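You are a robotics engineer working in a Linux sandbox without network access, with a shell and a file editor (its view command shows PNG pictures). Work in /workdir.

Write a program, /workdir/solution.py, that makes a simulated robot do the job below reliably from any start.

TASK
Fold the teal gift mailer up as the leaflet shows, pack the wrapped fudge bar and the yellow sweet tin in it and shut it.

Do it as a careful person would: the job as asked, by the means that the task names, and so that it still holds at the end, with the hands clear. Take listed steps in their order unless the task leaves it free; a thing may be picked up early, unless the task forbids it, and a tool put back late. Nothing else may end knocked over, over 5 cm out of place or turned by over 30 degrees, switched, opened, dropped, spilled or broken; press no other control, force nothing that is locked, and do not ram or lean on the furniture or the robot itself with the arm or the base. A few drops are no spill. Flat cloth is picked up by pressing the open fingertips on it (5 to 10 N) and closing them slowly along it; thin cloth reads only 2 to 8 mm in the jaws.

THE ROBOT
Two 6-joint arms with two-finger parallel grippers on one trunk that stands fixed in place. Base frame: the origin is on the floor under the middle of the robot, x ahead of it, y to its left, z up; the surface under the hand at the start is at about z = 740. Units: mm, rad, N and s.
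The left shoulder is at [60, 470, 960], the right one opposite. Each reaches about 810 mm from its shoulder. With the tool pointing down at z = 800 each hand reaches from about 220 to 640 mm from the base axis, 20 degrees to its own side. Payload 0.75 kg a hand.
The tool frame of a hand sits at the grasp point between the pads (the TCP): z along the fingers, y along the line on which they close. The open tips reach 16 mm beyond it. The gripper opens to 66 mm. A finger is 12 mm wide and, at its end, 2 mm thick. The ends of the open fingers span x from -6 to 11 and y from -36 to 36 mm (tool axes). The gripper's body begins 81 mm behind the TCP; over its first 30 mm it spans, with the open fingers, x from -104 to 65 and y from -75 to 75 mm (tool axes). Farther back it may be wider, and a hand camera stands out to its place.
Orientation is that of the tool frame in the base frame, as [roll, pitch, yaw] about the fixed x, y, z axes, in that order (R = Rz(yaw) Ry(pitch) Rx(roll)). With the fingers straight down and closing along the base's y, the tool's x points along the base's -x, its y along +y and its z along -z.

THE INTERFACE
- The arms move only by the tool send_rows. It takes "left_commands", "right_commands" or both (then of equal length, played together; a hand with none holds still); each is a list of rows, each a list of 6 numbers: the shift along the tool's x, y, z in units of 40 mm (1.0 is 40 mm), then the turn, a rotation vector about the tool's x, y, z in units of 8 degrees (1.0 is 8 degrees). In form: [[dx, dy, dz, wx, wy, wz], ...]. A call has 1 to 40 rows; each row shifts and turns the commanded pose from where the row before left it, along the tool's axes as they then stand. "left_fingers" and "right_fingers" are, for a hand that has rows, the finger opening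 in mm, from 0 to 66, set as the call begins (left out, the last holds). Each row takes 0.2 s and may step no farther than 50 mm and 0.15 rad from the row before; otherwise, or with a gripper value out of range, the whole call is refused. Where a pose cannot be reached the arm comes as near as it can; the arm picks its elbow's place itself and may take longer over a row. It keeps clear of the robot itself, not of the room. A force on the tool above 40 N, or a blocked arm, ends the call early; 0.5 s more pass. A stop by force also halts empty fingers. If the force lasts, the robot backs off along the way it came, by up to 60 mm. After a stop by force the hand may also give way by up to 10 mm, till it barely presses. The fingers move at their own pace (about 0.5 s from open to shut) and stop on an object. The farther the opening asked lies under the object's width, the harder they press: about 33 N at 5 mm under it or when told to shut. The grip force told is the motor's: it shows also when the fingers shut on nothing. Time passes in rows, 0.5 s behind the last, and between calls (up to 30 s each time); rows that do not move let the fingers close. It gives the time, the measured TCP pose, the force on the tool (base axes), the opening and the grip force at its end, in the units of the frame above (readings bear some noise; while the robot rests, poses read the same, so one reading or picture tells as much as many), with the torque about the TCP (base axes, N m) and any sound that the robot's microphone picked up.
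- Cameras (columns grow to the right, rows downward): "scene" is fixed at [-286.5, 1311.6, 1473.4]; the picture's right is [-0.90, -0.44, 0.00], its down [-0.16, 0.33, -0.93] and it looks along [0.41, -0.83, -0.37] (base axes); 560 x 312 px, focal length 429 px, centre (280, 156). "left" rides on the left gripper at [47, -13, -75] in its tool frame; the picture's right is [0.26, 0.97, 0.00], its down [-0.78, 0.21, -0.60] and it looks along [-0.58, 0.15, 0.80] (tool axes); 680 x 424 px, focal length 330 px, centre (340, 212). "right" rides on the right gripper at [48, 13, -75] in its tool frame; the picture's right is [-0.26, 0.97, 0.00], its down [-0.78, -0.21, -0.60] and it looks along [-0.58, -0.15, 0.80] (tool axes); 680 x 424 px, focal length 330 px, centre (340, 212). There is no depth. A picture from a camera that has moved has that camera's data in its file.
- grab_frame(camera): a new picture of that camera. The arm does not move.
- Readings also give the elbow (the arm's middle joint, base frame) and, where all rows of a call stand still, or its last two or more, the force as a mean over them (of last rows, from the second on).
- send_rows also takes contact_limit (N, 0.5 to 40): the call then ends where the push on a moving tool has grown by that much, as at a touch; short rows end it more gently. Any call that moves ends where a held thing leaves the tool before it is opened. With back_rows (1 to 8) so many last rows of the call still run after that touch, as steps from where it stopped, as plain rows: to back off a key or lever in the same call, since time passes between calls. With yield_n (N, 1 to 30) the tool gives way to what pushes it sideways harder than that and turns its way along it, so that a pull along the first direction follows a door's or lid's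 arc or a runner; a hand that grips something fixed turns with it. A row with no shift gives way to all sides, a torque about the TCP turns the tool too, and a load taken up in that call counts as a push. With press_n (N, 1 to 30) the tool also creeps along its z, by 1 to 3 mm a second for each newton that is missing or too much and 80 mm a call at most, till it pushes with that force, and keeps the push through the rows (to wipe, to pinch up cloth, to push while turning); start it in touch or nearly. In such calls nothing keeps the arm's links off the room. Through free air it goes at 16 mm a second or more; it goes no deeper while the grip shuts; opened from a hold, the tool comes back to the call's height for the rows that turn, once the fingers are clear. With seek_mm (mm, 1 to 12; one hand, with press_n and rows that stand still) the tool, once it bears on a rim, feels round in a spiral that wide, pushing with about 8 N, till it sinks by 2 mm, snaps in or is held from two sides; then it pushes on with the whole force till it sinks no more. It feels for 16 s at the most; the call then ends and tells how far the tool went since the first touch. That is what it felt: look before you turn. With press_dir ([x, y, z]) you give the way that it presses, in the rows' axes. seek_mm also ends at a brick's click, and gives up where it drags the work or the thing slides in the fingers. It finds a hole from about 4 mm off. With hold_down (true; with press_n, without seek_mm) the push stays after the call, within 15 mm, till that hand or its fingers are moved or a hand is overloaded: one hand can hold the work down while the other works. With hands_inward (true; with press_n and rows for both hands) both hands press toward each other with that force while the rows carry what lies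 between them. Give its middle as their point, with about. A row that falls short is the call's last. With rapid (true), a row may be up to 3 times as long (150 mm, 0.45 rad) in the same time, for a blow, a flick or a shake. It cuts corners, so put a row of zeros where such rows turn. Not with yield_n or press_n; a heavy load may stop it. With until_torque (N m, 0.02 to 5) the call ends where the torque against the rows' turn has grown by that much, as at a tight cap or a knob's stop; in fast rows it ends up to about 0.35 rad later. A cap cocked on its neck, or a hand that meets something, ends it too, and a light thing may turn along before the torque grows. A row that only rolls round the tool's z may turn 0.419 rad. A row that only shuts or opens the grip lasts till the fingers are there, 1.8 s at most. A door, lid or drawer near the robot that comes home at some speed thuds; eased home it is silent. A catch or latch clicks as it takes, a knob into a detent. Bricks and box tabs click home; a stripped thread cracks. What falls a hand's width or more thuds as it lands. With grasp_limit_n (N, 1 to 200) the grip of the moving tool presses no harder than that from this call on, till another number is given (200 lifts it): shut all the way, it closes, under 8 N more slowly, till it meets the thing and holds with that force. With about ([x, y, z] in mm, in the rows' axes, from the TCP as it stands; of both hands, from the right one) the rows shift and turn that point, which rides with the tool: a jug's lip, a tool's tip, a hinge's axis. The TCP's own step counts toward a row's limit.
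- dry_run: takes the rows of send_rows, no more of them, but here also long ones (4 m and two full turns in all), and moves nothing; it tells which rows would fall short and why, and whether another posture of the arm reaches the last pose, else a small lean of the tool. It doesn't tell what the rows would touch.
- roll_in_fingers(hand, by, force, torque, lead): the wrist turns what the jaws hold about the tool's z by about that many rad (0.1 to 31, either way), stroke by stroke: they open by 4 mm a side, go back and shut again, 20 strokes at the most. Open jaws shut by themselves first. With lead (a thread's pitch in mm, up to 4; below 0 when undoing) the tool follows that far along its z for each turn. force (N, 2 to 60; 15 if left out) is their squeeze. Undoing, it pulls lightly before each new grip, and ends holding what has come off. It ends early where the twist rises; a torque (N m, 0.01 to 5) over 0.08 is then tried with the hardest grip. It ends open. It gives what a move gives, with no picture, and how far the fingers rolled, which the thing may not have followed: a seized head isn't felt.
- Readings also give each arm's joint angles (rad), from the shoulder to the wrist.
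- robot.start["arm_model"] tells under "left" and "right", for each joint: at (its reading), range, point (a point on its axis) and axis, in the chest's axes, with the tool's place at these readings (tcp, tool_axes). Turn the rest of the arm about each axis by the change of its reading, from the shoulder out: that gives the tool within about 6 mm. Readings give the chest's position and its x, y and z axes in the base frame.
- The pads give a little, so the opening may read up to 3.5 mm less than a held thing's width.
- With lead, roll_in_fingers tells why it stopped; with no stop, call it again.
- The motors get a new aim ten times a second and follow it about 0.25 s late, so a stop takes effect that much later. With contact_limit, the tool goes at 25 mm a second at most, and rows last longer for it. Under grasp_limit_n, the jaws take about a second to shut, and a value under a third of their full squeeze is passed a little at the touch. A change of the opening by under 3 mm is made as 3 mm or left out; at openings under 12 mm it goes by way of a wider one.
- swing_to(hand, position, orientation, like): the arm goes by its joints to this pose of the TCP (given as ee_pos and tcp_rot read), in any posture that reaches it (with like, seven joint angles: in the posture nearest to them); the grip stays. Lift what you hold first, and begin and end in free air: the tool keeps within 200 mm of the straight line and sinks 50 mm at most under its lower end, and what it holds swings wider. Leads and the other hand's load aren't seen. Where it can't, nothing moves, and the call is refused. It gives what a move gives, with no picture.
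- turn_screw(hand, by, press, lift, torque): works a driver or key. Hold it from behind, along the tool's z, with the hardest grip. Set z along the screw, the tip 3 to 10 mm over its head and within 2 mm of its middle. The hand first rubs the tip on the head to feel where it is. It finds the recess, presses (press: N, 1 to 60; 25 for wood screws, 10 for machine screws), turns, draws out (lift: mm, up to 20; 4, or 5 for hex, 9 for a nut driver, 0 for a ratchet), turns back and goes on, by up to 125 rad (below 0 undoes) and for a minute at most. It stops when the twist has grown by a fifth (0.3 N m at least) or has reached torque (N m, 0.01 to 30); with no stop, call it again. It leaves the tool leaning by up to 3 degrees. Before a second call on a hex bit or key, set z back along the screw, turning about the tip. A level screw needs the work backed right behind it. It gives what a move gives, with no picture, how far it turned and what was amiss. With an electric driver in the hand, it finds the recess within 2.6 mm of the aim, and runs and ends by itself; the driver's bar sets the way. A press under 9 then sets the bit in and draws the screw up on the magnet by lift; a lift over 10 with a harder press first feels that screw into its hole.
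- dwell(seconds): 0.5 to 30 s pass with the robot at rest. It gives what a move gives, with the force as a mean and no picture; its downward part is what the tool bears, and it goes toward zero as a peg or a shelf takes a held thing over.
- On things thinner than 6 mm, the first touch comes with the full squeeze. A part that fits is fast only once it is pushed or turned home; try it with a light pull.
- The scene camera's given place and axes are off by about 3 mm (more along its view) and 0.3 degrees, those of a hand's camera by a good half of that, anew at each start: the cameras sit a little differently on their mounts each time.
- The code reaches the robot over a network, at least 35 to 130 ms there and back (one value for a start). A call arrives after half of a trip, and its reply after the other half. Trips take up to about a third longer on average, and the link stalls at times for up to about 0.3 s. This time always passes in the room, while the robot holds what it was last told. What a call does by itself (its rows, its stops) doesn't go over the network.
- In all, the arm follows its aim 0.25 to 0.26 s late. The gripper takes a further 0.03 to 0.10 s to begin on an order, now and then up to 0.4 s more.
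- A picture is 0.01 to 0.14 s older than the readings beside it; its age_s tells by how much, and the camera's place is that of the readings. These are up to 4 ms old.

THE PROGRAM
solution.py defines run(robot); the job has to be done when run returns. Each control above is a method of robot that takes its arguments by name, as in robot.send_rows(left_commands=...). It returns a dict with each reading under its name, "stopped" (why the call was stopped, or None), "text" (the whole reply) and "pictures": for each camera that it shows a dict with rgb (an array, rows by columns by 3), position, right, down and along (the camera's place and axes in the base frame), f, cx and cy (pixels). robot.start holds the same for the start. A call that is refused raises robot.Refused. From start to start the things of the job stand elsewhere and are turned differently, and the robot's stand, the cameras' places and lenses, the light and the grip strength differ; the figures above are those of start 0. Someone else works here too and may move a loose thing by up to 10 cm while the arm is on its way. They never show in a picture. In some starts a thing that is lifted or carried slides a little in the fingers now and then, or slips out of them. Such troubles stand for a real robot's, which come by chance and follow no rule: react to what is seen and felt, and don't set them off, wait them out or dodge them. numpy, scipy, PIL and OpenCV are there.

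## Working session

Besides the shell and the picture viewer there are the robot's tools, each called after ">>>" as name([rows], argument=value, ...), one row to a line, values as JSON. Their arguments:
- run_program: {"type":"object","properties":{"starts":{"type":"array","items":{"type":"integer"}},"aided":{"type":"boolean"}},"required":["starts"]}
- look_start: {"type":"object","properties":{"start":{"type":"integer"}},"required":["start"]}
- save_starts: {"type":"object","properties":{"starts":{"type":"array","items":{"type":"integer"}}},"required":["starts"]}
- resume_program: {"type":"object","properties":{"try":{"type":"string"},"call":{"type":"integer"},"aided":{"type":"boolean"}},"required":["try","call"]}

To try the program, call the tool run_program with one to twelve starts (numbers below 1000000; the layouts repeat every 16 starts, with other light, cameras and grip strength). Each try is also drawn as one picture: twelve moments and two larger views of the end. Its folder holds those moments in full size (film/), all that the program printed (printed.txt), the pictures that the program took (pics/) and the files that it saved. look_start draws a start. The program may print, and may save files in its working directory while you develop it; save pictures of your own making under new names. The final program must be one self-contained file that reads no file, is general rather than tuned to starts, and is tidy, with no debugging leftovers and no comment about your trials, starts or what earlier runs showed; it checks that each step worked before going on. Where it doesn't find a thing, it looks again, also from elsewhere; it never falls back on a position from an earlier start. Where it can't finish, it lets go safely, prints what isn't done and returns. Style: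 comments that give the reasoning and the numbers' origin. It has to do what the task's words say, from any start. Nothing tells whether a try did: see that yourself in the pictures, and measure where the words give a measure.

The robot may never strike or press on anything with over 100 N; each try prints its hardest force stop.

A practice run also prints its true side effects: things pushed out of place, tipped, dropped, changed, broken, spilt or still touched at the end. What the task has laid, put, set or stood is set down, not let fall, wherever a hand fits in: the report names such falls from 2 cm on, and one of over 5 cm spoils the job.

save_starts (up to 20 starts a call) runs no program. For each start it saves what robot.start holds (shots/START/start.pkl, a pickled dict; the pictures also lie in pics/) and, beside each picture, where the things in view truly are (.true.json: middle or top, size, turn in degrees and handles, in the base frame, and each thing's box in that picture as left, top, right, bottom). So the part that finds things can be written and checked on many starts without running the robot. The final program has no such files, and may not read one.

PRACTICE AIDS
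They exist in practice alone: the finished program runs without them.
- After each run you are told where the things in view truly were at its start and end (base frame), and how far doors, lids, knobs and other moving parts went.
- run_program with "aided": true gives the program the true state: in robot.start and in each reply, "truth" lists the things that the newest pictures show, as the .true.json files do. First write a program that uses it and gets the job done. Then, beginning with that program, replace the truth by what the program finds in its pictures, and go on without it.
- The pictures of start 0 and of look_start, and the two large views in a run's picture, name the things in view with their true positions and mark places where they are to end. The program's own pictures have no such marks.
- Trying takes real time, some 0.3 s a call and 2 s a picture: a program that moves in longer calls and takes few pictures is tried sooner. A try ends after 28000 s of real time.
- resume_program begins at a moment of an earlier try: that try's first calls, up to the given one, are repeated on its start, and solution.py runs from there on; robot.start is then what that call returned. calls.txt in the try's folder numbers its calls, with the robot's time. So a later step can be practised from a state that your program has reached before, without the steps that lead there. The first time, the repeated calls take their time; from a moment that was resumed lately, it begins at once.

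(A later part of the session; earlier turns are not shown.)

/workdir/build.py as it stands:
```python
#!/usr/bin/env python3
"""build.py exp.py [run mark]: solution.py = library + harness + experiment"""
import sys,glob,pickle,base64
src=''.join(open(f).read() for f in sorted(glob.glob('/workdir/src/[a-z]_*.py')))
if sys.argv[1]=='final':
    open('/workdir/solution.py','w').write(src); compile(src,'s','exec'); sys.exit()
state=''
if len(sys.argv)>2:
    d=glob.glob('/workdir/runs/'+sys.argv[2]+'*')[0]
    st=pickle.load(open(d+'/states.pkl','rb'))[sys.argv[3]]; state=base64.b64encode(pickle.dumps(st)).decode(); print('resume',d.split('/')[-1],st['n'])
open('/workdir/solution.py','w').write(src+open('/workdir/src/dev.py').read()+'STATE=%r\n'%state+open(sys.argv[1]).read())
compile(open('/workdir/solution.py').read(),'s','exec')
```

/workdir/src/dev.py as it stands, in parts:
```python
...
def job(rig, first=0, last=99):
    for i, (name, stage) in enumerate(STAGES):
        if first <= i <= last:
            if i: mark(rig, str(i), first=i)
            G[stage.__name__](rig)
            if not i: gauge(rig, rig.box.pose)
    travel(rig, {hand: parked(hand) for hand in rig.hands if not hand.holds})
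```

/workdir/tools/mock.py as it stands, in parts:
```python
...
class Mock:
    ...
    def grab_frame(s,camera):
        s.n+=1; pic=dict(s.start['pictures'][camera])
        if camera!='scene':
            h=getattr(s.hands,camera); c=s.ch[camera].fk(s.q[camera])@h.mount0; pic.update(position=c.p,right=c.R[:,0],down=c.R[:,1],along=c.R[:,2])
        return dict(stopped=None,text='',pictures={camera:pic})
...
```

```bash
cd /workdir; cat src/f_route.py; sed -n 1,60p runs/089_start115/calls.txt | tr '\n' ';'
```

```text
# ---------------------------------------------------------------- ways through free air

def block(x, y, z, pose=Pose((0, 0, 0), np.eye(3))):
    """An obstacle: its inverse frame and its lower and upper corner."""
    return (pose.inv(), *np.array([x, y, z], float).T)


FAR = 2000
ROOM = [      # measured in the cameras' pictures, with about 20 mm to spare
    block((-FAR, FAR), (-FAR, FAR), (0, TABLE + 20)),                          # the work top with what lies on it
    block((-FAR, 180), (-FAR, FAR), (0, 850)),                                 # the robot's platform
    block((745, FAR), (-FAR, FAR), (0, FAR)),                                  # the wall
    block((680, FAR), (225, FAR), (0, 885)),                                   # the window sill
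    block((0, FAR), (-FAR, -305), (-FAR, 340), Pose((400, 0, TABLE), ry(31))),     # the leaflet's corner
]
FAST = 170                                     # mm/s; 0.136 rad a row where a radian counts as 250 mm
LEVER = vec(450, 500, 400, 150, 220, 100)      # mm that the hand sweeps for a radian of each joint


def balls(hand, q, opening):
    """Centres and radii of balls that cover a hand and its arm, from the task sheet's measures."""
    tool, joints, _ = hand.chain.links(q + hand.zero)
    parts = [(2, sign * (opening / 2 + y), z, r) for sign in (1, -1)
             for y, z, r in ((1, 11, 6), (4, 0, 8), (8, -16, 13), (12, -36, 19), (16, -60, 26))]
    parts += [(-4, y, -96, 29) for y in (-56, -28, 0, 28, 56)]
    parts += [(0, 0, -145, 40), (0, 0, -200, 40), (-81, 0, -110, 36), (-45, 0, -120, 22)]
    parts += [(53, -13 * hand.side, -86, 20)]
    parts = np.array(parts, float)
    arm = np.vstack([np.linspace(joints[4], joints[2], 7)[1:], np.linspace(joints[2], joints[1], 5)[1:-1]])
    return np.vstack([tool @ parts[:, :3], arm]) + hand.shift, np.r_[parts[:, 3], [35] * len(arm)]


def body(hand):
    """The balls of an arm where it is told to be."""
    return balls(hand, hand.aim, hand.opening)


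def obstacles(box):
    """The room and the mailer's panels, as arrays for clearance()."""
    blocks = list(ROOM)
    for name in PANELS if box else ():
        outline = PANELS[name][3]
        blocks.append((box.frame(name).inv(), outline.min(0), outline.max(0)))
    return [np.array(column) for column in zip(*((b.R, b.p, lo, hi) for b, lo, hi in blocks))]


def apart(own, other):
    """The least distance between two arms' balls."""
    return (np.linalg.norm(own[0][:, None] - other[0], axis=2) - own[1][:, None] - other[1]).min()


def clearance(own, blocks, other):
    """The least distance of an arm's balls from the blocks and from the other arm's balls."""
    centres, radii = own
    R, p, lo, hi = blocks
    local = R @ centres.T + p[..., None]
    outside = np.maximum(lo[..., None] - local, local - hi[..., None])
    distance = np.linalg.norm(np.maximum(outside, 0), axis=1) + np.minimum(outside.max(1), 0)
    return min((distance - radii).min(), apart(own, other) - 10)


def has_room(rig, hand, tip, margin):
    """Whether the open hand reaches a pose with a margin to everything."""
    return hand.reaches(tip) and clearance(
        balls(hand, hand.solve(tip)[0], 66), obstacles(rig.box), body(rig.other(hand))) > margin


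def route(rig, hand, tip, opening, widening=0.12):
    """Key poses to tip that keep a margin from everything: a random tree search in joint space.

    At its ends the way may be as tight as they are; from there it has to widen at the given rate.
    """
    goal, err = hand.solve(tip)
    if err > 3:
        raise Failed("the %s hand cannot reach %s" % (hand.name, np.round(tip.p)))
    blocks, other = obstacles(rig.box), body(rig.other(hand))
    ends = np.array([hand.aim, goal])
    margin = 25 if rig.box else 50            # till the mailer is found, the arms are not calibrated either
    room = np.array([clearance(balls(hand, q, opening), blocks, other) for q in ends])

    def length(d):
        return np.linalg.norm(d * LEVER, axis=-1)

    def linked(a, b):
        for u in random.permutation(np.linspace(0, 1, int(length(b - a) / 15) + 2)[1:]):
            q = a + (b - a) * u
            needed = min(margin, *(room - 2 + widening * length(ends - q)))
            if clearance(balls(hand, q, opening), blocks, other) < needed:
                return False
        return True

    def nearest(tree, q):
        return tree[int(np.argmin(length(np.array([way[-1] for way in tree]) - q)))]

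    random = np.random.default_rng(0)
    trees, found = [[[q]] for q in ends], linked(*ends) and list(ends)
    for i in range(0 if found else 3000):
        q = ends[0] + (ends[1] - ends[0]) * random.uniform(-0.1, 1.1)
        q = np.clip(q + random.normal(size=6) * vec(0.4, 0.35, 0.45, 0.4, 0.4, 0.5), *hand.easy)
        way = nearest(trees[i % 2], q)
        q = way[-1] + (q - way[-1]) * min(1, random.uniform(30, 200) / length(q - way[-1]))
        if linked(way[-1], q):
            trees[i % 2].append(way + [q])
            rest = nearest(trees[1 - i % 2], q)
            if linked(q, rest[-1]):
                found = (way + [q] + rest[::-1])[::1 - 2 * (i % 2)]
                break
    if not found and widening > 0.03:         # out of a narrow spot, the hand has to skim along the card
        return route(rig, hand, tip, opening, 0.03)
    if not found:
        raise Failed("no free way for the %s hand" % hand.name)
    poses = []
    while len(found) > 1:                     # cut the corners that can be cut
        last = next(k for k in range(len(found) - 1, 0, -1) if k == 1 or linked(found[0], found[k]))
        count = int(np.abs(found[last] - found[0]).max() / 0.08) + 2
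        poses += [hand.tip(q) for q in np.linspace(found[0], found[last], count)[1:]]
        found = found[last:]
    return poses[:-1] + [tip]


def travel(rig, poses, fingers=None, rest=1):
    """Through free air to {hand: pose}, one hand after the other; an idle hand that is in the way is parked."""
    fingers = fingers or {}

    def blocked(hand):
        other = rig.other(hand)
        return apart(balls(hand, hand.solve(poses[hand])[0], 66), balls(other, other.aim, 66)) < 40

    order = sorted(poses, key=blocked)
    first = rig.other(order[0])
    if blocked(order[0]) and not first.holds:
        rig.move({first: route(rig, first, parked(first), first.opening)}, FAST, free=True)
    for hand in order:
        opening = {hand: fingers[hand]} if hand in fingers else {}
        if not opening and max(hand.goal().gap(poses[hand])) < 0.1:
            continue
        way = route(rig, hand, poses[hand], max([hand.opening, *opening.values()]))
        rig.move({hand: way}, FAST, opening, free=True, rest=rest)


def park(rig):
    travel(rig, {hand: parked(hand) for hand in rig.hands})


def back_off(rig, hand):
    """After trouble: take the load off, set down what is carried, open a little and draw back."""
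    rig.move({hand: hand.tip()}, 60)
    # only the bar and the tin are over 30 wide; they are lowered till the hand lags by 5 mm, which is a few N
    while hand.grip_force > 1.5 and hand.opening > 30 and hand.error()[2] < 5 and hand.tip().p[2] > TABLE + 8:
        rig.move({hand: hand.goal().moved(-UP * 4)}, 40, rest=1)
    rig.grip({hand: min(hand.opening + 14, 66)}, 2, grasp_limit_n=200)
    hand.holds = None
    for distance in (80, 40):
        if hand.reaches(backed(hand.goal(), distance)) and hand.goal().p[2] < TABLE + 200:
            rig.move({hand: backed(hand.goal(), distance).moved(UP * 10)}, 80)
            break


def withdraw(rig, hands):
    """Back off with each hand, whatever becomes of the other."""
    for hand in hands:
        with suppress(Failed):
            back_off(rig, hand)


def attempt(rig, *actions):
    """Do actions in turn and tell whether they ran to their end; if not, hands that hold nothing are drawn back."""
    try:
        for action in actions:
            action()
    except Failed:
        withdraw(rig, [hand for hand in rig.hands if not hand.holds])
        return False
    return True
1 2.4 s send_rows;2 4.8 s send_rows;3 4.9 s grab_frame;4 8.6 s send_rows;5 8.6 s grab_frame;6 11.7 s send_rows;7 11.8 s grab_frame;8 15.7 s send_rows;9 15.7 s grab_frame;10 19.6 s send_rows;11 19.7 s grab_frame;12 25.0 s send_rows;13 25.1 s grab_frame;14 29.8 s send_rows;15 29.9 s grab_frame;16 32.5 s send_rows;17 32.6 s grab_frame;18 36.7 s send_rows;19 41.2 s send_rows;20 41.3 s grab_frame;21 43.8 s send_rows;22 43.9 s grab_frame;23 47.4 s send_rows;24 47.5 s grab_frame;25 51.8 s send_rows;26 51.9 s grab_frame;27 60.6 s send_rows;28 62.2 s send_rows;29 62.2 s grab_frame;30 65.5 s send_rows;31 65.6 s grab_frame;32 68.9 s send_rows;33 68.9 s grab_frame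;34 74.2 s send_rows;35 78.4 s send_rows;36 78.5 s grab_frame;37 80.6 s send_rows;38 80.7 s grab_frame;39 82.8 s send_rows;40 82.9 s grab_frame;41 85.4 s send_rows;42 85.5 s grab_frame;43 88.0 s send_rows;44 91.3 s send_rows;45 93.9 s send_rows;46 95.7 s send_rows;47 97.0 s send_rows;48 98.2 s send_rows;49 101.2 s send_rows;50 101.2 s grab_frame;51 104.4 s send_rows;52 104.5 s grab_frame;53 107.5 s send_rows;54 107.6 s grab_frame;55 110.1 s send_rows;56 110.9 s send_rows;57 111.6 s send_rows;58 112.4 s send_rows;59 118.8 s send_rows;60 119.5 s send_rows;
```

```bash
cd /workdir; cp solution.py bak/solution_089.py; cat > exp/clear.py <<'E'
def experiment(rig, first=0):
    job(rig, 0, 1)
    for t in rig.robot.truth or []:
        if 'fudge' in t['name'] or 'tin' in t['name']: print(t['name'], t.get('centre'), t.get('yaw'))
E
./build.py exp/clear.py
```

```text
(no output)
```

>>> run_program(starts=[115], aided=true)

```text
start 115: the program ran to its end; ended at 139 s after 68 calls; force stops 0; side effects: none; picture: runs/090_start115/film.png
truly, at the start (base frame, mm): teal gift mailer middle [379.0, -180.0, 741.0], turned -81.0 degrees; wrapped fudge bar middle [359.0, 131.0, 749.0], turned -33.0 degrees; teal gift mailer inside top [382.0, -179.0, 743.0], turned -81.0 degrees; yellow sweet tin middle [540.0, 78.0, 749.0], turned 23.0 degrees; teal gift mailer right wall top middle [403.0, -331.0, 741.0], turned to 0.0 degrees (shut 90.0, open 0.0); teal gift mailer right back ear middle [477.0, -274.0, 741.0], turned to 0.0 degrees (shut 90.0, open 0.0); teal gift mailer right inner wall middle [408.0, -364.0, 741.0], turned to 0.0 degrees (shut 90.0, open 0.0); teal gift mailer right outer wall middle [397.0, -298.0, 741.0], turned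 to -0.0 degrees (shut 90.0, open 0.0); teal gift mailer right lid wing middle [559.0, -252.0, 741.0], turned to 0.0 degrees (shut 90.0, open 0.0); teal gift mailer left inner wall middle [349.0, 4.0, 741.0], turned to 0.0 degrees (shut 90.0, open 0.0); teal gift mailer right front ear middle [314.0, -300.0, 741.0], turned to -0.0 degrees (shut 90.0, open 0.0); teal gift mailer left wall top middle [354.0, -29.0, 741.0], turned to 0.0 degrees (shut 90.0, open 0.0); teal gift mailer back wall middle [462.0, -167.0, 741.0], turned to -0.0 degrees (shut 90.0, open 0.0); teal gift mailer left outer wall middle [360.0, -63.0, 741.0], turned to -0.0 degrees (shut 90.0, open 0.0); teal gift mailer lid middle [543.0, -154.0, 741.0], turned to -0.0 degrees (shut 90.0, open 0.0); teal gift mailer left back ear middle [443.0, -60.0, 741.0], turned to 0.0 degrees (shut 90.0, open 0.0)
truly, at the end (base frame, mm): teal gift mailer middle [379.0, -180.0, 741.0], turned -81.0 degrees; wrapped fudge bar middle [287.0, 332.0, 749.0], turned 1.0 degrees; teal gift mailer inside top [382.0, -179.0, 743.0], turned -81.0 degrees; yellow sweet tin middle [289.0, 264.0, 749.0], turned 1.0 degrees; teal gift mailer right front ear middle [314.0, -300.0, 741.0], turned to -0.0 degrees (shut 90.0, open 0.0); teal gift mailer right inner wall middle [408.0, -364.0, 741.0], turned to 0.0 degrees (shut 90.0, open 0.0); teal gift mailer right wall top middle [403.0, -331.0, 741.0], turned to 0.0 degrees (shut 90.0, open 0.0); teal gift mailer right outer wall middle [397.0, -298.0, 741.0], turned to -0.0 degrees (shut 90.0, open 0.0); teal gift mailer front wall middle [296.0, -193.0, 741.0], turned to 0.0 degrees (shut 90.0, open 0.0); teal gift mailer right back ear middle [477.0, -274.0, 741.0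], turned to 0.0 degrees (shut 90.0, open 0.0); teal gift mailer left inner wall middle [349.0, 4.0, 741.0], turned to 0.0 degrees (shut 90.0, open 0.0); teal gift mailer left wall top middle [354.0, -29.0, 741.0], turned to 0.0 degrees (shut 90.0, open 0.0); teal gift mailer back wall middle [462.0, -167.0, 741.0], turned to -0.0 degrees (shut 90.0, open 0.0); teal gift mailer left front ear middle [280.0, -86.0, 741.0], turned to -0.0 degrees (shut 90.0, open 0.0); teal gift mailer right lid wing middle [559.0, -252.0, 741.0], turned to 0.0 degrees (shut 90.0, open 0.0); leaflet middle [605.0, -574.0, 873.0], turned -90.0 degrees
truly, parts that move: teal gift mailer right wall top turns from 90 (shut) to 0 (open) degrees: 0 at the start, 0 to 0 on the way, 0 at the end; teal gift mailer right back ear turns from 90 (shut) to 0 (open) degrees: 0 at the start, 0 to 0 on the way, 0 at the end; teal gift mailer right inner wall turns from 90 (shut) to 0 (open) degrees: 0 at the start, 0 to 0 on the way, 0 at the end; teal gift mailer right outer wall turns from 90 (shut) to 0 (open) degrees: -0 at the start, -0 to -0 on the way, -0 at the end; teal gift mailer right lid wing turns from 90 (shut) to 0 (open) degrees: 0 at the start, 0 to 0 on the way, 0 at the end; teal gift mailer left inner wall turns from 90 (shut) to 0 (open) degrees: 0 at the start, 0 to 0 on the way, 0 at the end; teal gift mailer right front ear turns from 90 (shut) to 0 (open) degrees: -0 at the start, -0 to -0 on the way, -0 at the end; teal gift mailer left wall top turns from 90 (shut) to 0 (open) degrees: 0 at the start, 0 to 0 on the way, 0 at the end
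wrapped fudge bar [287.0, 332.0, 749.0] 1.0
yellow sweet tin [289.0, 264.0, 749.0] 1.0
tries 0 trouble 0
```

```bash
cd /workdir; cat runs/090_start115/log.txt | tail -32; cat > solution.py <<'E'
def run(robot):
    s = robot.start
    print(s.get('text'))
    r = robot.grab_frame(camera='left'); r2 = robot.grab_frame(camera='scene')
    for x in (s, r, r2):
        for t in x.get('truth') or []:
            if 'tin' in t['name']: print(t)
E
```

```text
calibration 14 9.2
gauge [7.8 1.3 0. ] -0.7
mark 1 33
36 spot fudge bar [366. 126.] -34 [-2.8 -1.4] -1
38 spot tin [545.  74.] 23 [-4.   1.2] 1
38 spot fudge bar [366. 129.] -35 [-2.7  1.2] -1
40 spot fudge bar [366. 126.] -34 [-2.5 -1.4] -1
42 spot tin [542.  73.] 23 [-6.6  0. ] 0
42 spot fudge bar [365. 127.] -35 [-3.  -0.3] -1
43 pick.place:13 l[ 26 311   5] e[-1  1  0] |  | 379,-180,9
44 pick.place:13 l[ 26 312   4] e[ 0  1 -1] |  | 379,-180,9
45 pick.place:13 l[ 27 312   4] e[ 0  1 -1] |  | 379,-180,9
46 pick.place:13 l[ 25 310   5] e[-1 -1  0] |  | 379,-180,9
47 pick:14 o35.8 l[ 26 308   7] e[ 0 -2  2] |  | 379,-180,9
48 put_aside:6 o35.8 l[-13 518  27] e[-2  0 -2] |  | 379,-180,9
49 put_aside:8 o35.9 l[-14 519   5] e[-3  1  0] |  | 379,-180,9
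50 put_aside:9 l[-15 520   3] e[-4  1 -2] |  | 379,-180,9
51 put_aside:10 l[-13 518  53] e[-3  0 -2] |  | 379,-180,9
53 spot fudge bar [294. 329.] 1 [-4.6 -1.1] 0
55 spot tin [546.  74.] 22 [-2.5  1. ] 0
57 spot tin [546.  74.] 22 [-3.1  1.1] 0
58 pick.place:13 l[196 228  10] e[-2 -3  0] |  | 379,-180,9
59 pick.place:13 l[197 229  10] e[ 0 -2  0] |  | 379,-180,9
60 pick.place:13 l[197 230   9] e[ 0 -1 -1] |  | 379,-180,9
61 pick:14 o45.8 l[197 231  10] e[0 0 0] |  | 379,-180,9
62 put_aside:6 o45.8 l[-23 451  33] e[-3  2 -1] |  | 379,-180,9
63 put_aside:8 o45.8 l[-25 452  11] e[-4  3  1] |  | 379,-180,9
64 put_aside:9 l[-26 451   9] e[-5  2 -1] |  | 379,-180,9
65 put_aside:10 l[-25 452  58] e[-4  3 -2] |  | 379,-180,9
67 spot tin [296. 261.] 0 [-3.7 -0.5] 0
67 spot fudge bar [296. 328.] 0 [-3.4 -1.4] -1
```

>>> resume_program(try="089_start115", call=59, aided=true)

```text
start 115: the program ran to its end; ended at 119 s after 2 calls; force stops 0; side effects: none; picture: runs/091_start115/film.png
truly, at the start (base frame, mm): teal gift mailer middle [379.0, -180.0, 741.0], turned -81.0 degrees; wrapped fudge bar middle [359.0, 131.0, 749.0], turned -33.0 degrees; teal gift mailer inside top [382.0, -179.0, 743.0], turned -81.0 degrees; yellow sweet tin middle [540.0, 78.0, 749.0], turned 23.0 degrees; teal gift mailer right wall top middle [403.0, -331.0, 741.0], turned to 0.0 degrees (shut 90.0, open 0.0); teal gift mailer right back ear middle [477.0, -274.0, 741.0], turned to 0.0 degrees (shut 90.0, open 0.0); teal gift mailer right inner wall middle [408.0, -364.0, 741.0], turned to 0.0 degrees (shut 90.0, open 0.0); teal gift mailer right outer wall middle [397.0, -298.0, 741.0], turned to -0.0 degrees (shut 90.0, open 0.0); teal gift mailer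 right lid wing middle [559.0, -252.0, 741.0], turned to 0.0 degrees (shut 90.0, open 0.0); teal gift mailer left inner wall middle [349.0, 4.0, 741.0], turned to 0.0 degrees (shut 90.0, open 0.0); teal gift mailer right front ear middle [314.0, -300.0, 741.0], turned to -0.0 degrees (shut 90.0, open 0.0); teal gift mailer left wall top middle [354.0, -29.0, 741.0], turned to 0.0 degrees (shut 90.0, open 0.0); teal gift mailer back wall middle [462.0, -167.0, 741.0], turned to -0.0 degrees (shut 90.0, open 0.0); teal gift mailer left outer wall middle [360.0, -63.0, 741.0], turned to -0.0 degrees (shut 90.0, open 0.0); teal gift mailer lid middle [543.0, -154.0, 741.0], turned to -0.0 degrees (shut 90.0, open 0.0); teal gift mailer left back ear middle [443.0, -60.0, 741.0], turned to 0.0 degrees (shut 90.0, open 0.0)
truly, at the end (base frame, mm): teal gift mailer middle [379.0, -180.0, 741.0], turned -81.0 degrees; wrapped fudge bar middle [290.0, 331.0, 749.0], turned 1.0 degrees; teal gift mailer inside top [382.0, -179.0, 743.0], turned -81.0 degrees; yellow sweet tin middle [536.0, 49.0, 749.0], turned 23.0 degrees; teal gift mailer left lid wing middle [527.0, -56.0, 741.0], turned to 0.0 degrees (shut 90.0, open 0.0); teal gift mailer left back ear middle [443.0, -60.0, 741.0], turned to 0.0 degrees (shut 90.0, open 0.0); teal gift mailer left inner wall middle [349.0, 4.0, 741.0], turned to 0.0 degrees (shut 90.0, open 0.0); teal gift mailer left outer wall middle [360.0, -63.0, 741.0], turned to -0.0 degrees (shut 90.0, open 0.0); teal gift mailer back wall middle [462.0, -167.0, 741.0], turned to -0.0 degrees (shut 90.0, open 0.0); teal gift mailer left front ear middle [280.0, -86.0, 741.0], turned to -0.0 degrees (shut 90.0, open 0.0); teal gift mailer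 right front ear middle [314.0, -300.0, 741.0], turned to -0.0 degrees (shut 90.0, open 0.0); teal gift mailer right inner wall middle [408.0, -364.0, 741.0], turned to 0.0 degrees (shut 90.0, open 0.0); teal gift mailer right wall top middle [403.0, -331.0, 741.0], turned to 0.0 degrees (shut 90.0, open 0.0); teal gift mailer right outer wall middle [397.0, -298.0, 741.0], turned to -0.0 degrees (shut 90.0, open 0.0); teal gift mailer right lid wing middle [559.0, -252.0, 741.0], turned to 0.0 degrees (shut 90.0, open 0.0); teal gift mailer front wall middle [296.0, -193.0, 741.0], turned to 0.0 degrees (shut 90.0, open 0.0)
truly, parts that move: teal gift mailer right wall top turns from 90 (shut) to 0 (open) degrees: 0 at the start, 0 to 0 on the way, 0 at the end; teal gift mailer right back ear turns from 90 (shut) to 0 (open) degrees: 0 at the start, 0 to 0 on the way, 0 at the end; teal gift mailer right inner wall turns from 90 (shut) to 0 (open) degrees: 0 at the start, 0 to 0 on the way, 0 at the end; teal gift mailer right outer wall turns from 90 (shut) to 0 (open) degrees: -0 at the start, -0 to -0 on the way, -0 at the end; teal gift mailer right lid wing turns from 90 (shut) to 0 (open) degrees: 0 at the start, 0 to 0 on the way, 0 at the end; teal gift mailer left inner wall turns from 90 (shut) to 0 (open) degrees: 0 at the start, 0 to 0 on the way, 0 at the end; teal gift mailer right front ear turns from 90 (shut) to 0 (open) degrees: -0 at the start, -0 to -0 on the way, -0 at the end; teal gift mailer left wall top turns from 90 (shut) to 0 (open) degrees: 0 at the start, 0 to 0 on the way, 0 at the end
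t: 118.8
left_ee_pos: [542.3, 79.1, 776.9]
left_tcp_rot: [-3.058, 0.241, -2.77]
left_ft_force: [1.0, -0.7, -0.5]
left_mean force: [4.14, -4.18, -1.64]
left_torque: [-0.01, -0.1, -0.07]
left_opening: 0.0
left_grip_force: 0.0
left_joint angles: [0.737, 1.089, 0.0, 0.74, -0.192, 1.136, 1.162]
left_elbow: [277.0, 272.9, 1046.0]
right_ee_pos: [295.1, -372.5, 1048.0]
right_tcp_rot: [3.075, -0.024, -3.119]
right_ft_force: [1.2, 0.6, 0.4]
right_mean force: [0.64, 0.51, 0.09]
right_torque: [-0.04, 0.0, -0.01]
right_opening: 66.0
right_grip_force: 0.2
right_joint angles: [0.337, -0.344, 0.0, 1.965, 0.072, 1.522, 0.311]
right_elbow: [18.0, -485.1, 1263.0]
left joints allow a turn about the tool's z of: [4.189, -1.745]
chest position: [0.0, 0.1, 960.1]
chest axes: [[1.0, 0.0, 0.0], [0.0, 1.0, 0.0], [0.0, 0.0, 1.0]]
{'name': 'yellow sweet tin', 'centre': [536.0, 49.0, 749.0], 'size': [70.0, 46.0, 18.0], 'yaw': 23.0, 'tilt': 0, 'foot_top_z': [740.0, 758.0]}
{'name': 'yellow sweet tin', 'centre': [536.0, 49.0, 749.0], 'size': [70.0, 46.0, 18.0], 'yaw': 23.0, 'tilt': 0, 'foot_top_z': [740.0, 758.0]}
{'name': 'yellow sweet tin', 'centre': [536.0, 49.0, 749.0], 'size': [70.0, 46.0, 18.0], 'yaw': 23.0, 'tilt': 0, 'foot_top_z': [740.0, 758.0]}
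```

>>> resume_program(try="089_start115", call=70, aided=true)

```text
start 115: the program ran to its end; ended at 134 s after 2 calls; force stops 0; side effects: none; picture: runs/092_start115/film.png
truly, at the start (base frame, mm): teal gift mailer middle [379.0, -180.0, 741.0], turned -81.0 degrees; wrapped fudge bar middle [359.0, 131.0, 749.0], turned -33.0 degrees; teal gift mailer inside top [382.0, -179.0, 743.0], turned -81.0 degrees; yellow sweet tin middle [540.0, 78.0, 749.0], turned 23.0 degrees; teal gift mailer right wall top middle [403.0, -331.0, 741.0], turned to 0.0 degrees (shut 90.0, open 0.0); teal gift mailer right back ear middle [477.0, -274.0, 741.0], turned to 0.0 degrees (shut 90.0, open 0.0); teal gift mailer right inner wall middle [408.0, -364.0, 741.0], turned to 0.0 degrees (shut 90.0, open 0.0); teal gift mailer right outer wall middle [397.0, -298.0, 741.0], turned to -0.0 degrees (shut 90.0, open 0.0); teal gift mailer right lid wing middle [559.0, -252.0, 741.0], turned to 0.0 degrees (shut 90.0, open 0.0); teal gift mailer left inner wall middle [349.0, 4.0, 741.0], turned to 0.0 degrees (shut 90.0, open 0.0); teal gift mailer right front ear middle [314.0, -300.0, 741.0], turned to -0.0 degrees (shut 90.0, open 0.0); teal gift mailer left wall top middle [354.0, -29.0, 741.0], turned to 0.0 degrees (shut 90.0, open 0.0); teal gift mailer back wall middle [462.0, -167.0, 741.0], turned to -0.0 degrees (shut 90.0, open 0.0); teal gift mailer left outer wall middle [360.0, -63.0, 741.0], turned to -0.0 degrees (shut 90.0, open 0.0); teal gift mailer lid middle [543.0, -154.0, 741.0], turned to -0.0 degrees (shut 90.0, open 0.0); teal gift mailer left back ear middle [443.0, -60.0, 741.0], turned to 0.0 degrees (shut 90.0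, open 0.0)
truly, at the end (base frame, mm): teal gift mailer middle [379.0, -180.0, 741.0], turned -81.0 degrees; wrapped fudge bar middle [290.0, 331.0, 749.0], turned 1.0 degrees; teal gift mailer inside top [382.0, -179.0, 743.0], turned -81.0 degrees; yellow sweet tin middle [536.0, 48.0, 749.0], turned 23.0 degrees; teal gift mailer left lid wing middle [527.0, -56.0, 741.0], turned to 0.0 degrees (shut 90.0, open 0.0); teal gift mailer left back ear middle [443.0, -60.0, 741.0], turned to 0.0 degrees (shut 90.0, open 0.0); teal gift mailer left inner wall middle [349.0, 4.0, 741.0], turned to 0.0 degrees (shut 90.0, open 0.0); teal gift mailer left outer wall middle [360.0, -63.0, 741.0], turned to -0.0 degrees (shut 90.0, open 0.0); teal gift mailer tuck flap middle [621.0, -141.0, 741.0], turned to -0.0 degrees (shut 90.0, open 0.0); teal gift mailer back wall middle [462.0, -167.0, 741.0], turned to -0.0 degrees (shut 90.0, open 0.0); teal gift mailer left front ear middle [280.0, -86.0, 741.0], turned to -0.0 degrees (shut 90.0, open 0.0); teal gift mailer right lid wing middle [559.0, -252.0, 741.0], turned to 0.0 degrees (shut 90.0, open 0.0); teal gift mailer right front ear middle [314.0, -300.0, 741.0], turned to -0.0 degrees (shut 90.0, open 0.0); teal gift mailer right inner wall middle [408.0, -364.0, 741.0], turned to 0.0 degrees (shut 90.0, open 0.0); teal gift mailer right wall top middle [403.0, -331.0, 741.0], turned to 0.0 degrees (shut 90.0, open 0.0); teal gift mailer right outer wall middle [397.0, -298.0, 741.0], turned to -0.0 degrees (shut 90.0, open 0.0)
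truly, parts that move: teal gift mailer right wall top turns from 90 (shut) to 0 (open) degrees: 0 at the start, 0 to 0 on the way, 0 at the end; teal gift mailer right back ear turns from 90 (shut) to 0 (open) degrees: 0 at the start, 0 to 0 on the way, 0 at the end; teal gift mailer right inner wall turns from 90 (shut) to 0 (open) degrees: 0 at the start, 0 to 0 on the way, 0 at the end; teal gift mailer right outer wall turns from 90 (shut) to 0 (open) degrees: -0 at the start, -0 to -0 on the way, -0 at the end; teal gift mailer right lid wing turns from 90 (shut) to 0 (open) degrees: 0 at the start, 0 to 0 on the way, 0 at the end; teal gift mailer left inner wall turns from 90 (shut) to 0 (open) degrees: 0 at the start, 0 to 0 on the way, 0 at the end; teal gift mailer right front ear turns from 90 (shut) to 0 (open) degrees: -0 at the start, -0 to -0 on the way, -0 at the end; teal gift mailer left wall top turns from 90 (shut) to 0 (open) degrees: 0 at the start, 0 to 0 on the way, 0 at the end
t: 134.1
left_ee_pos: [535.5, 49.9, 773.0]
left_tcp_rot: [-2.96, 0.236, -2.757]
left_ft_force: [-12.5, 11.7, 3.5]
left_torque: [0.09, 0.05, 0.11]
left_opening: 66.0
left_grip_force: 0.0
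left_joint angles: [0.766, 1.091, 0.0, 0.757, -0.159, 1.037, 1.192]
left_elbow: [271.0, 266.0, 1046.0]
right_ee_pos: [297.4, -372.1, 1047.9]
right_tcp_rot: [3.077, -0.023, -3.117]
right_ft_force: [-2.1, -1.7, -2.6]
right_torque: [0.1, -0.07, 0.05]
right_opening: 66.0
right_grip_force: 0.1
right_joint angles: [0.339, -0.337, 0.0, 1.958, 0.07, 1.522, 0.311]
right_elbow: [20.0, -484.0, 1262.9]
left joints allow a turn about the tool's z of: [4.189, -1.745]
chest position: [0.0, 0.1, 960.1]
chest axes: [[1.0, 0.0, 0.0], [0.0, 1.0, 0.0], [0.0, 0.0, 1.0]]
{'name': 'yellow sweet tin', 'centre': [536.0, 48.0, 749.0], 'size': [70.0, 46.0, 18.0], 'yaw': 23.0, 'tilt': 0, 'foot_top_z': [740.0, 758.0]}
{'name': 'yellow sweet tin', 'centre': [536.0, 48.0, 749.0], 'size': [70.0, 46.0, 18.0], 'yaw': 23.0, 'tilt': 0, 'foot_top_z': [740.0, 758.0]}
{'name': 'yellow sweet tin', 'centre': [536.0, 48.0, 749.0], 'size': [70.0, 46.0, 18.0], 'yaw': 23.0, 'tilt': 0, 'foot_top_z': [740.0, 758.0]}
```

```bash
cd /workdir; cat tools/mock.py | head -80; cat src/d_survey.py | sed -n 1,200p | grep -n "def overlook" -A22; grep -n "def parked" -A8 src/*.py; grep -n "def pack(" -A40 src/l_close.py src/k_work.py
```

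```text
"""kinematic dry run of solution.py: reach, joint limits, clearance of hands from table, platform and each other"""
import sys,pickle,json,os,io,contextlib; sys.path.insert(0,'/workdir')
import numpy as np, solution as S
from solution import *
from scipy.spatial import cKDTree
def boxpts(x,y,z,st=8):
    g=np.stack(np.meshgrid(*[np.linspace(a,b,max(2,int((b-a)/st)+1)) for a,b in (x,y,z)],indexing='ij'),-1)
    m=np.ones(g.shape[:3],bool); m[1:-1,1:-1,1:-1]=False; return g[m]
def hand_points(side,opening):
    P={}
    f=[]
    for sg in (1,-1):
        c=finger_corners(sg,opening).reshape(3,4,3)
        for a,b in ((0,1),(1,2)):
            for u in np.linspace(0,1,12):
                q=c[a]*(1-u)+c[b]*u
                for v in np.linspace(0,1,5):
                    for w in (0,.5,1): f.append((q[0]*(1-v)+q[2]*v)*(1-w)+(q[1]*(1-v)+q[3]*v)*w)
    P['fingers']=np.array(f)
    P['rail']=np.vstack([boxpts((-30,22),(-75,75),(-112,-81)),boxpts((-25,25),(-opening/2-27,opening/2+27),(-85,-66)),boxpts((-30,25),(-35,35),(-180,-112))])
    P['d405']=np.vstack([boxpts((-104,-58),(-22,22),(-135,-84)),boxpts((-60,-30),(-15,15),(-135,-105))])
    P['cam']=np.vstack([boxpts((42,65),(-side*13-12,-side*13+12),(-98,-74)),boxpts((20,45),(-side*13-4,-side*13+4),(-96,-86))])
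    P['wrist']=boxpts((-25,25),(-25,25),(-235,-180))
    return P
class Mock:
    Refused=Exception
    def __init__(s,start):
        s.start=start; s.ch={h:Chain(start,h) for h in ('left','right')}; s.q={h:s.ch[h].at.copy() for h in s.ch}; s.cmd={h:s.ch[h].tool for h in s.ch}; s.op={h:66 for h in s.ch}; s.t=0; s.n=0; s.hands=None; s.trace=[]
    def reply(s):
        r=dict(stopped=None,text='',t=s.t)
        for h in s.ch:
            T=s.ch[h].fk(s.q[h]); r.update({h+'_ee_pos':T.p,h+'_tcp_rot':Rotation.from_matrix(T.R).as_euler('xyz'),h+'_joint angles':np.insert(s.q[h],2,0),h+'_opening':s.op[h],h+'_ft_force':[0,0,0],h+'_grip_force':0})
        return r
    def send_rows(s,**k):
        s.n+=1; cnt=max(len(k.get(h+'_commands',[])) for h in s.ch); warn={}
        for i in range(cnt):
            pts={}; body={}
            for h in s.ch:
                s.op[h]=k.get(h+'_fingers',s.op[h])
                if h+'_commands' in k:
                    r=np.array(k[h+'_commands'][i]); s.cmd[h]=s.cmd[h]@Pose(r[:3]*40,rot(r[3:]*np.radians(8))); q,e=s.ch[h].ik(s.cmd[h],s.q[h])
                    if e>2: warn[h+' short']=round(e)
                    if np.abs(q-s.q[h]).max()>.45: warn[h+' jump']=round(np.abs(q-s.q[h]).max(),2)
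                    if abs(q[4])<.15: warn[h+' singular']=round(q[4],2)
                    if q[2]<.55: warn[h+' stretched']=min(warn.get(h+' stretched',9),round(q[2],2))
                    lim=np.minimum(q-s.ch[h].range[:,0],s.ch[h].range[:,1]-q)
                    if lim.min()<.06: warn[h+' limit%d'%lim.argmin()]=min(warn.get(h+' limit%d'%lim.argmin(),9),round(lim.min(),2))
                    s.q[h]=q
                H=getattr(s.hands,h) if s.hands else None
                T=H.tool(s.q[h]) if H else s.ch[h].fk(s.q[h]); P=hand_points(1 if h=='left' else -1,s.op[h]); L=s.ch[h].links(s.q[h])[1]
                W={a:T@b for a,b in P.items()}; W['fore']=(np.linspace(L[2],L[4],20)[:,None]+np.vstack([np.eye(3),-np.eye(3)])*25).reshape(-1,3)
                for a,p in W.items():
                    if a!='fingers' and p[:,2].min()<TABLE+8: warn[h+' '+a+' table']=min(warn.get(h+' '+a+' table',99),round(p[:,2].min()-TABLE))
                    d=np.maximum(p[:,0]-190,np.maximum(p[:,2]-855,770-p[:,2])).min()
                    if d<10: warn[h+' '+a+' platform']=min(warn.get(h+' '+a+' platform',99),round(d))
                    for nm,d in (('sill',np.maximum.reduce([680-p[:,0],225-p[:,1],p[:,2]-885]).min()),('wall',(745-p[:,0]).min()),('leaflet',np.maximum.reduce([(400+.6*(p[:,2]-740)-p[:,0])*.86,p[:,1]+305,p[:,2]-1030]).min())):
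                        if d<10: warn[h+' '+a+' '+nm]=min(warn.get(h+' '+a+' '+nm,99),round(d))
                body[h]=np.vstack([v for a,v in W.items() if a!='fingers'])
                pts[h]=np.vstack(list(W.values()))
            if s.hands and s.hands.box and os.environ.get('BOX'):
                for h in s.ch:
                    if h+'_commands' not in k: continue
                    for n in PANELS:
                        o=PANELS[n][3]; loc=s.hands.box.frame(n).inv()@body[h]; near=loc[(np.abs(loc[:,2]-1.4)<12)&(loc[:,:2]>o.min(0)[:2]-12).all(1)&(loc[:,:2]<o.max(0)[:2]+12).all(1)]
                        for p in near:
                            d=np.hypot(max(0,-cv2.pointPolygonTest(o[:,:2].astype('f4'),(float(p[0]),float(p[1])),True)),p[2]-1.4)
                            if d<12: warn[h,n]=min(warn.get((h,n),99),round(d))
            d=cKDTree(pts['left']).query(pts['right'],distance_upper_bound=40)[0].min()
            if d<15: warn['hands']=min(warn.get('hands',99),round(d))
            s.t+=.2
        s.t+=.55
        if warn: print('   !! call',s.n,warn)
        return s.reply()
    def dwell(s,seconds): s.n+=1; s.t+=seconds; return s.reply()
    def grab_frame(s,camera):
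        s.n+=1; pic=dict(s.start['pictures'][camera])
        if camera!='scene':
            h=getattr(s.hands,camera); c=s.ch[camera].fk(s.q[camera])@h.mount0; pic.update(position=c.p,right=c.R[:,0],down=c.R[:,1],along=c.R[:,2])
        return dict(stopped=None,text='',pictures={camera:pic})
def loaded(s,tip,force,point=None):
19:def overlook(hand, target, distance, yaw=0):
20-    """The steepest view of target that the arm reaches."""
21-    for pitch in range(30, -41, -10):
22-        pose = viewpoint(hand, target, rz(yaw) @ ry(pitch) @ DOWN, distance)
23-        pose.p = np.clip(pose.p, *AIRSPACE)
24-        if hand.reaches(pose):
25-            break
26-    return pose
27-
28-
29-def find_blank(rig):
30-    """A first idea of where the blank lies: the scene camera tells the right hand where to look."""
31-    scene = rig.robot.start["pictures"]["scene"]
32-    guess, _ = search_blank(scene, camera_pose(scene))
33-    spots = [vec(380, y, TABLE) for y in (-150, 0, -280)]      # a sweep over the table, if that fails
34-    for spot in ([guess @ (40, 0, 0)] if guess else []) + spots:
35-        pose = overlook(rig.right, spot, 370)
36-        travel(rig, {rig.left: parked(rig.left), rig.right: pose}, rest=2)
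37-        pic = rig.look(rig.right)
38-        found, score = search_blank(pic, rig.right.camera(pic["q"]))
39-        if score < 5 and card_and_wood(pic)[0].sum() > 25000:     # half of the blank, at this distance
40-            return found
41-    raise Failed("the mailer was not found")
src/d_survey.py:8:def parked(hand):
src/d_survey.py-9-    """Out of the other hand's way, high enough for the lid and the leaflet."""
src/d_survey.py-10-    return Pose((300, hand.side * 300 - 80, 1030), DOWN)
src/d_survey.py-11-
src/d_survey.py-12-
src/d_survey.py-13-def viewpoint(hand, target, R, distance):
src/d_survey.py-14-    """The fingertip pose with axes R whose camera looks at target from so far."""
src/d_survey.py-15-    camera = target - R @ hand.mount.R[:, 2] * distance
src/d_survey.py-16-    return Pose(camera + R @ (TIP - hand.mount.p), R)
src/l_close.py:28:def pack(rig, name, along, y, gap, course):
src/l_close.py-29-    """Set a thing down in the mailer, lengthwise, holding it so far along from its middle.
src/l_close.py-30-
src/l_close.py-31-    That middle comes to y and follows a course of (x, lean), with the thing's lowest edge gap over the floor.
src/l_close.py-32-    It leans so that the hand clears the front wall or the lid.
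src/l_close.py-33-    """
src/l_close.py-34-    hand, box, width = rig.left, rig.box, THINGS[name].width
src/l_close.py-35-    grip = pick(rig, name, [Pose((-along, 0, 6), DOWN)])
src/l_close.py-36-    places = [box.pose @ Pose((x, y, CARD + gap + width / 2 * sind(abs(lean))), ry(-lean) @ rz(-90)) for x, lean in course]
src/l_close.py-37-    way, back = [place @ grip for place in places], box.pose.R[:, 0]
src/l_close.py-38-    # 76 mm clears the walls, which are 64 high
src/l_close.py-39-    rig.move({hand: [hand.goal().moved(UP * 76), way[0].moved(UP * 76 - back * 10)]}, 120, free=True)
src/l_close.py-40-    check_held(hand, name)
src/l_close.py-41-    rig.place({hand: way[0].moved(UP * 66)}, 80)
src/l_close.py-42-    check_held(hand, name)
src/l_close.py-43-    for pose in way:
src/l_close.py-44-        rig.move({hand: pose}, 50, rest=1)
src/l_close.py-45-    rig.things[name], lean = places[-1], course[-1][1]
src/l_close.py-46-    loose = way[-1].moved(-back * lean / 10)
src/l_close.py-47-    rig.move({hand: loose}, 20, {hand: width + 8}, rest=2, grasp_limit_n=200)
src/l_close.py-48-    rig.move({hand: [loose.moved(UP * 30 - back * lean / 4), loose.moved(UP * 100 - back * 15)]}, 60)
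src/l_close.py-49-
src/l_close.py-50-
src/l_close.py-51-def at_wing(hand, box, out, ahead=34.4):
src/l_close.py-52-    """Open jaws at the lid's side edge, the front fingertip so far outside the wing's crease and ahead of the lid."""
src/l_close.py-53-    return from_side(hand, box, "lid", 58, WING + out, 75, 33 - ahead)
src/l_close.py-54-
src/l_close.py-55-
src/l_close.py-56-def at_tuck(hand, box):
src/l_close.py-57-    return from_side(hand, box, "tuck", 36, 52, 78)
src/l_close.py-58-
src/l_close.py-59-
src/l_close.py-60-def pinch_tuck(rig, hand, opening):
src/l_close.py-61-    travel(rig, {hand: backed(at_tuck(hand, rig.box), 95)}, {hand: opening})
src/l_close.py-62-    rig.place({hand: at_tuck(hand, rig.box)}, 100, within=2)
src/l_close.py-63-    pinch(rig, hand, "tuck flap")
src/l_close.py-64-
src/l_close.py-65-
src/l_close.py-66-def take_lid(rig, hand):
src/l_close.py-67-    """Pinch the lid from the side and stand it upright; once that side's wing is folded, hold it by the tuck flap."""
src/l_close.py-68-    box = rig.box
```

>>> resume_program(try="089_start115", call=71, aided=true)

```text
start 115: the program ran to its end; ended at 138 s after 2 calls; force stops 0; side effects: none; picture: runs/093_start115/film.png
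truly, at the start (base frame, mm): teal gift mailer middle [379.0, -180.0, 741.0], turned -81.0 degrees; wrapped fudge bar middle [359.0, 131.0, 749.0], turned -33.0 degrees; teal gift mailer inside top [382.0, -179.0, 743.0], turned -81.0 degrees; yellow sweet tin middle [540.0, 78.0, 749.0], turned 23.0 degrees; teal gift mailer right wall top middle [403.0, -331.0, 741.0], turned to 0.0 degrees (shut 90.0, open 0.0); teal gift mailer right back ear middle [477.0, -274.0, 741.0], turned to 0.0 degrees (shut 90.0, open 0.0); teal gift mailer right inner wall middle [408.0, -364.0, 741.0], turned to 0.0 degrees (shut 90.0, open 0.0); teal gift mailer right outer wall middle [397.0, -298.0, 741.0], turned to -0.0 degrees (shut 90.0, open 0.0); teal gift mailer right lid wing middle [559.0, -252.0, 741.0], turned to 0.0 degrees (shut 90.0, open 0.0); teal gift mailer left inner wall middle [349.0, 4.0, 741.0], turned to 0.0 degrees (shut 90.0, open 0.0); teal gift mailer right front ear middle [314.0, -300.0, 741.0], turned to -0.0 degrees (shut 90.0, open 0.0); teal gift mailer left wall top middle [354.0, -29.0, 741.0], turned to 0.0 degrees (shut 90.0, open 0.0); teal gift mailer back wall middle [462.0, -167.0, 741.0], turned to -0.0 degrees (shut 90.0, open 0.0); teal gift mailer left outer wall middle [360.0, -63.0, 741.0], turned to -0.0 degrees (shut 90.0, open 0.0); teal gift mailer lid middle [543.0, -154.0, 741.0], turned to -0.0 degrees (shut 90.0, open 0.0); teal gift mailer left back ear middle [443.0, -60.0, 741.0], turned to 0.0 degrees (shut 90.0, open 0.0)
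truly, at the end (base frame, mm): teal gift mailer middle [379.0, -180.0, 741.0], turned -81.0 degrees; wrapped fudge bar middle [290.0, 331.0, 749.0], turned 1.0 degrees; teal gift mailer inside top [382.0, -179.0, 743.0], turned -81.0 degrees; yellow sweet tin middle [548.0, 28.0, 749.0], turned 24.0 degrees; teal gift mailer left lid wing middle [527.0, -56.0, 741.0], turned to 0.0 degrees (shut 90.0, open 0.0); teal gift mailer left back ear middle [443.0, -60.0, 741.0], turned to 0.0 degrees (shut 90.0, open 0.0); teal gift mailer left inner wall middle [349.0, 4.0, 741.0], turned to 0.0 degrees (shut 90.0, open 0.0); teal gift mailer tuck flap middle [621.0, -141.0, 741.0], turned to -0.0 degrees (shut 90.0, open 0.0); teal gift mailer left outer wall middle [360.0, -63.0, 741.0], turned to -0.0 degrees (shut 90.0, open 0.0); teal gift mailer back wall middle [462.0, -167.0, 741.0], turned to -0.0 degrees (shut 90.0, open 0.0); teal gift mailer left front ear middle [280.0, -86.0, 741.0], turned to -0.0 degrees (shut 90.0, open 0.0); teal gift mailer right lid wing middle [559.0, -252.0, 741.0], turned to 0.0 degrees (shut 90.0, open 0.0); teal gift mailer right front ear middle [314.0, -300.0, 741.0], turned to -0.0 degrees (shut 90.0, open 0.0); teal gift mailer right inner wall middle [408.0, -364.0, 741.0], turned to 0.0 degrees (shut 90.0, open 0.0); teal gift mailer right wall top middle [403.0, -331.0, 741.0], turned to 0.0 degrees (shut 90.0, open 0.0); teal gift mailer right outer wall middle [397.0, -298.0, 741.0], turned to -0.0 degrees (shut 90.0, open 0.0)
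truly, parts that move: teal gift mailer right wall top turns from 90 (shut) to 0 (open) degrees: 0 at the start, 0 to 0 on the way, 0 at the end; teal gift mailer right back ear turns from 90 (shut) to 0 (open) degrees: 0 at the start, 0 to 0 on the way, 0 at the end; teal gift mailer right inner wall turns from 90 (shut) to 0 (open) degrees: 0 at the start, 0 to 0 on the way, 0 at the end; teal gift mailer right outer wall turns from 90 (shut) to 0 (open) degrees: -0 at the start, -0 to -0 on the way, -0 at the end; teal gift mailer right lid wing turns from 90 (shut) to 0 (open) degrees: 0 at the start, 0 to 0 on the way, 0 at the end; teal gift mailer left inner wall turns from 90 (shut) to 0 (open) degrees: 0 at the start, 0 to 0 on the way, 0 at the end; teal gift mailer right front ear turns from 90 (shut) to 0 (open) degrees: -0 at the start, -0 to -0 on the way, -0 at the end; teal gift mailer left wall top turns from 90 (shut) to 0 (open) degrees: 0 at the start, 0 to 0 on the way, 0 at the end
t: 137.5
left_ee_pos: [538.5, 50.4, 774.7]
left_tcp_rot: [-2.953, 0.246, -2.757]
left_ft_force: [3.4, -2.7, 3.9]
left_mean force: [-3.34, 2.9, 2.14]
left_torque: [0.01, 0.14, 0.01]
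left_opening: 9.5
left_grip_force: 1.2
left_joint angles: [0.764, 1.087, 0.0, 0.761, -0.166, 1.025, 1.19]
left_elbow: [272.0, 266.9, 1047.0]
right_ee_pos: [297.6, -372.0, 1048.4]
right_tcp_rot: [3.077, -0.023, -3.117]
right_ft_force: [-1.4, -1.2, -1.7]
right_mean force: [-2.33, -1.41, -2.12]
right_torque: [0.05, -0.05, 0.05]
right_opening: 66.0
right_grip_force: 0.2
right_joint angles: [0.339, -0.335, 0.0, 1.958, 0.07, 1.522, 0.311]
right_elbow: [20.0, -484.1, 1263.0]
left joints allow a turn about the tool's z of: [4.189, -1.745]
chest position: [0.0, 0.1, 960.1]
chest axes: [[1.0, 0.0, 0.0001], [0.0, 1.0, 0.0], [-0.0001, 0.0, 1.0]]
{'name': 'yellow sweet tin', 'centre': [546.0, 31.0, 749.0], 'size': [70.0, 46.0, 18.0], 'yaw': 24.0, 'tilt': 0, 'foot_top_z': [740.0, 758.0]}
{'name': 'yellow sweet tin', 'centre': [546.0, 31.0, 749.0], 'size': [70.0, 46.0, 18.0], 'yaw': 24.0, 'tilt': 0, 'foot_top_z': [740.0, 758.0]}
{'name': 'yellow sweet tin', 'centre': [547.0, 29.0, 749.0], 'size': [70.0, 46.0, 18.0], 'yaw': 25.0, 'tilt': 0, 'foot_top_z': [740.0, 758.0]}
```

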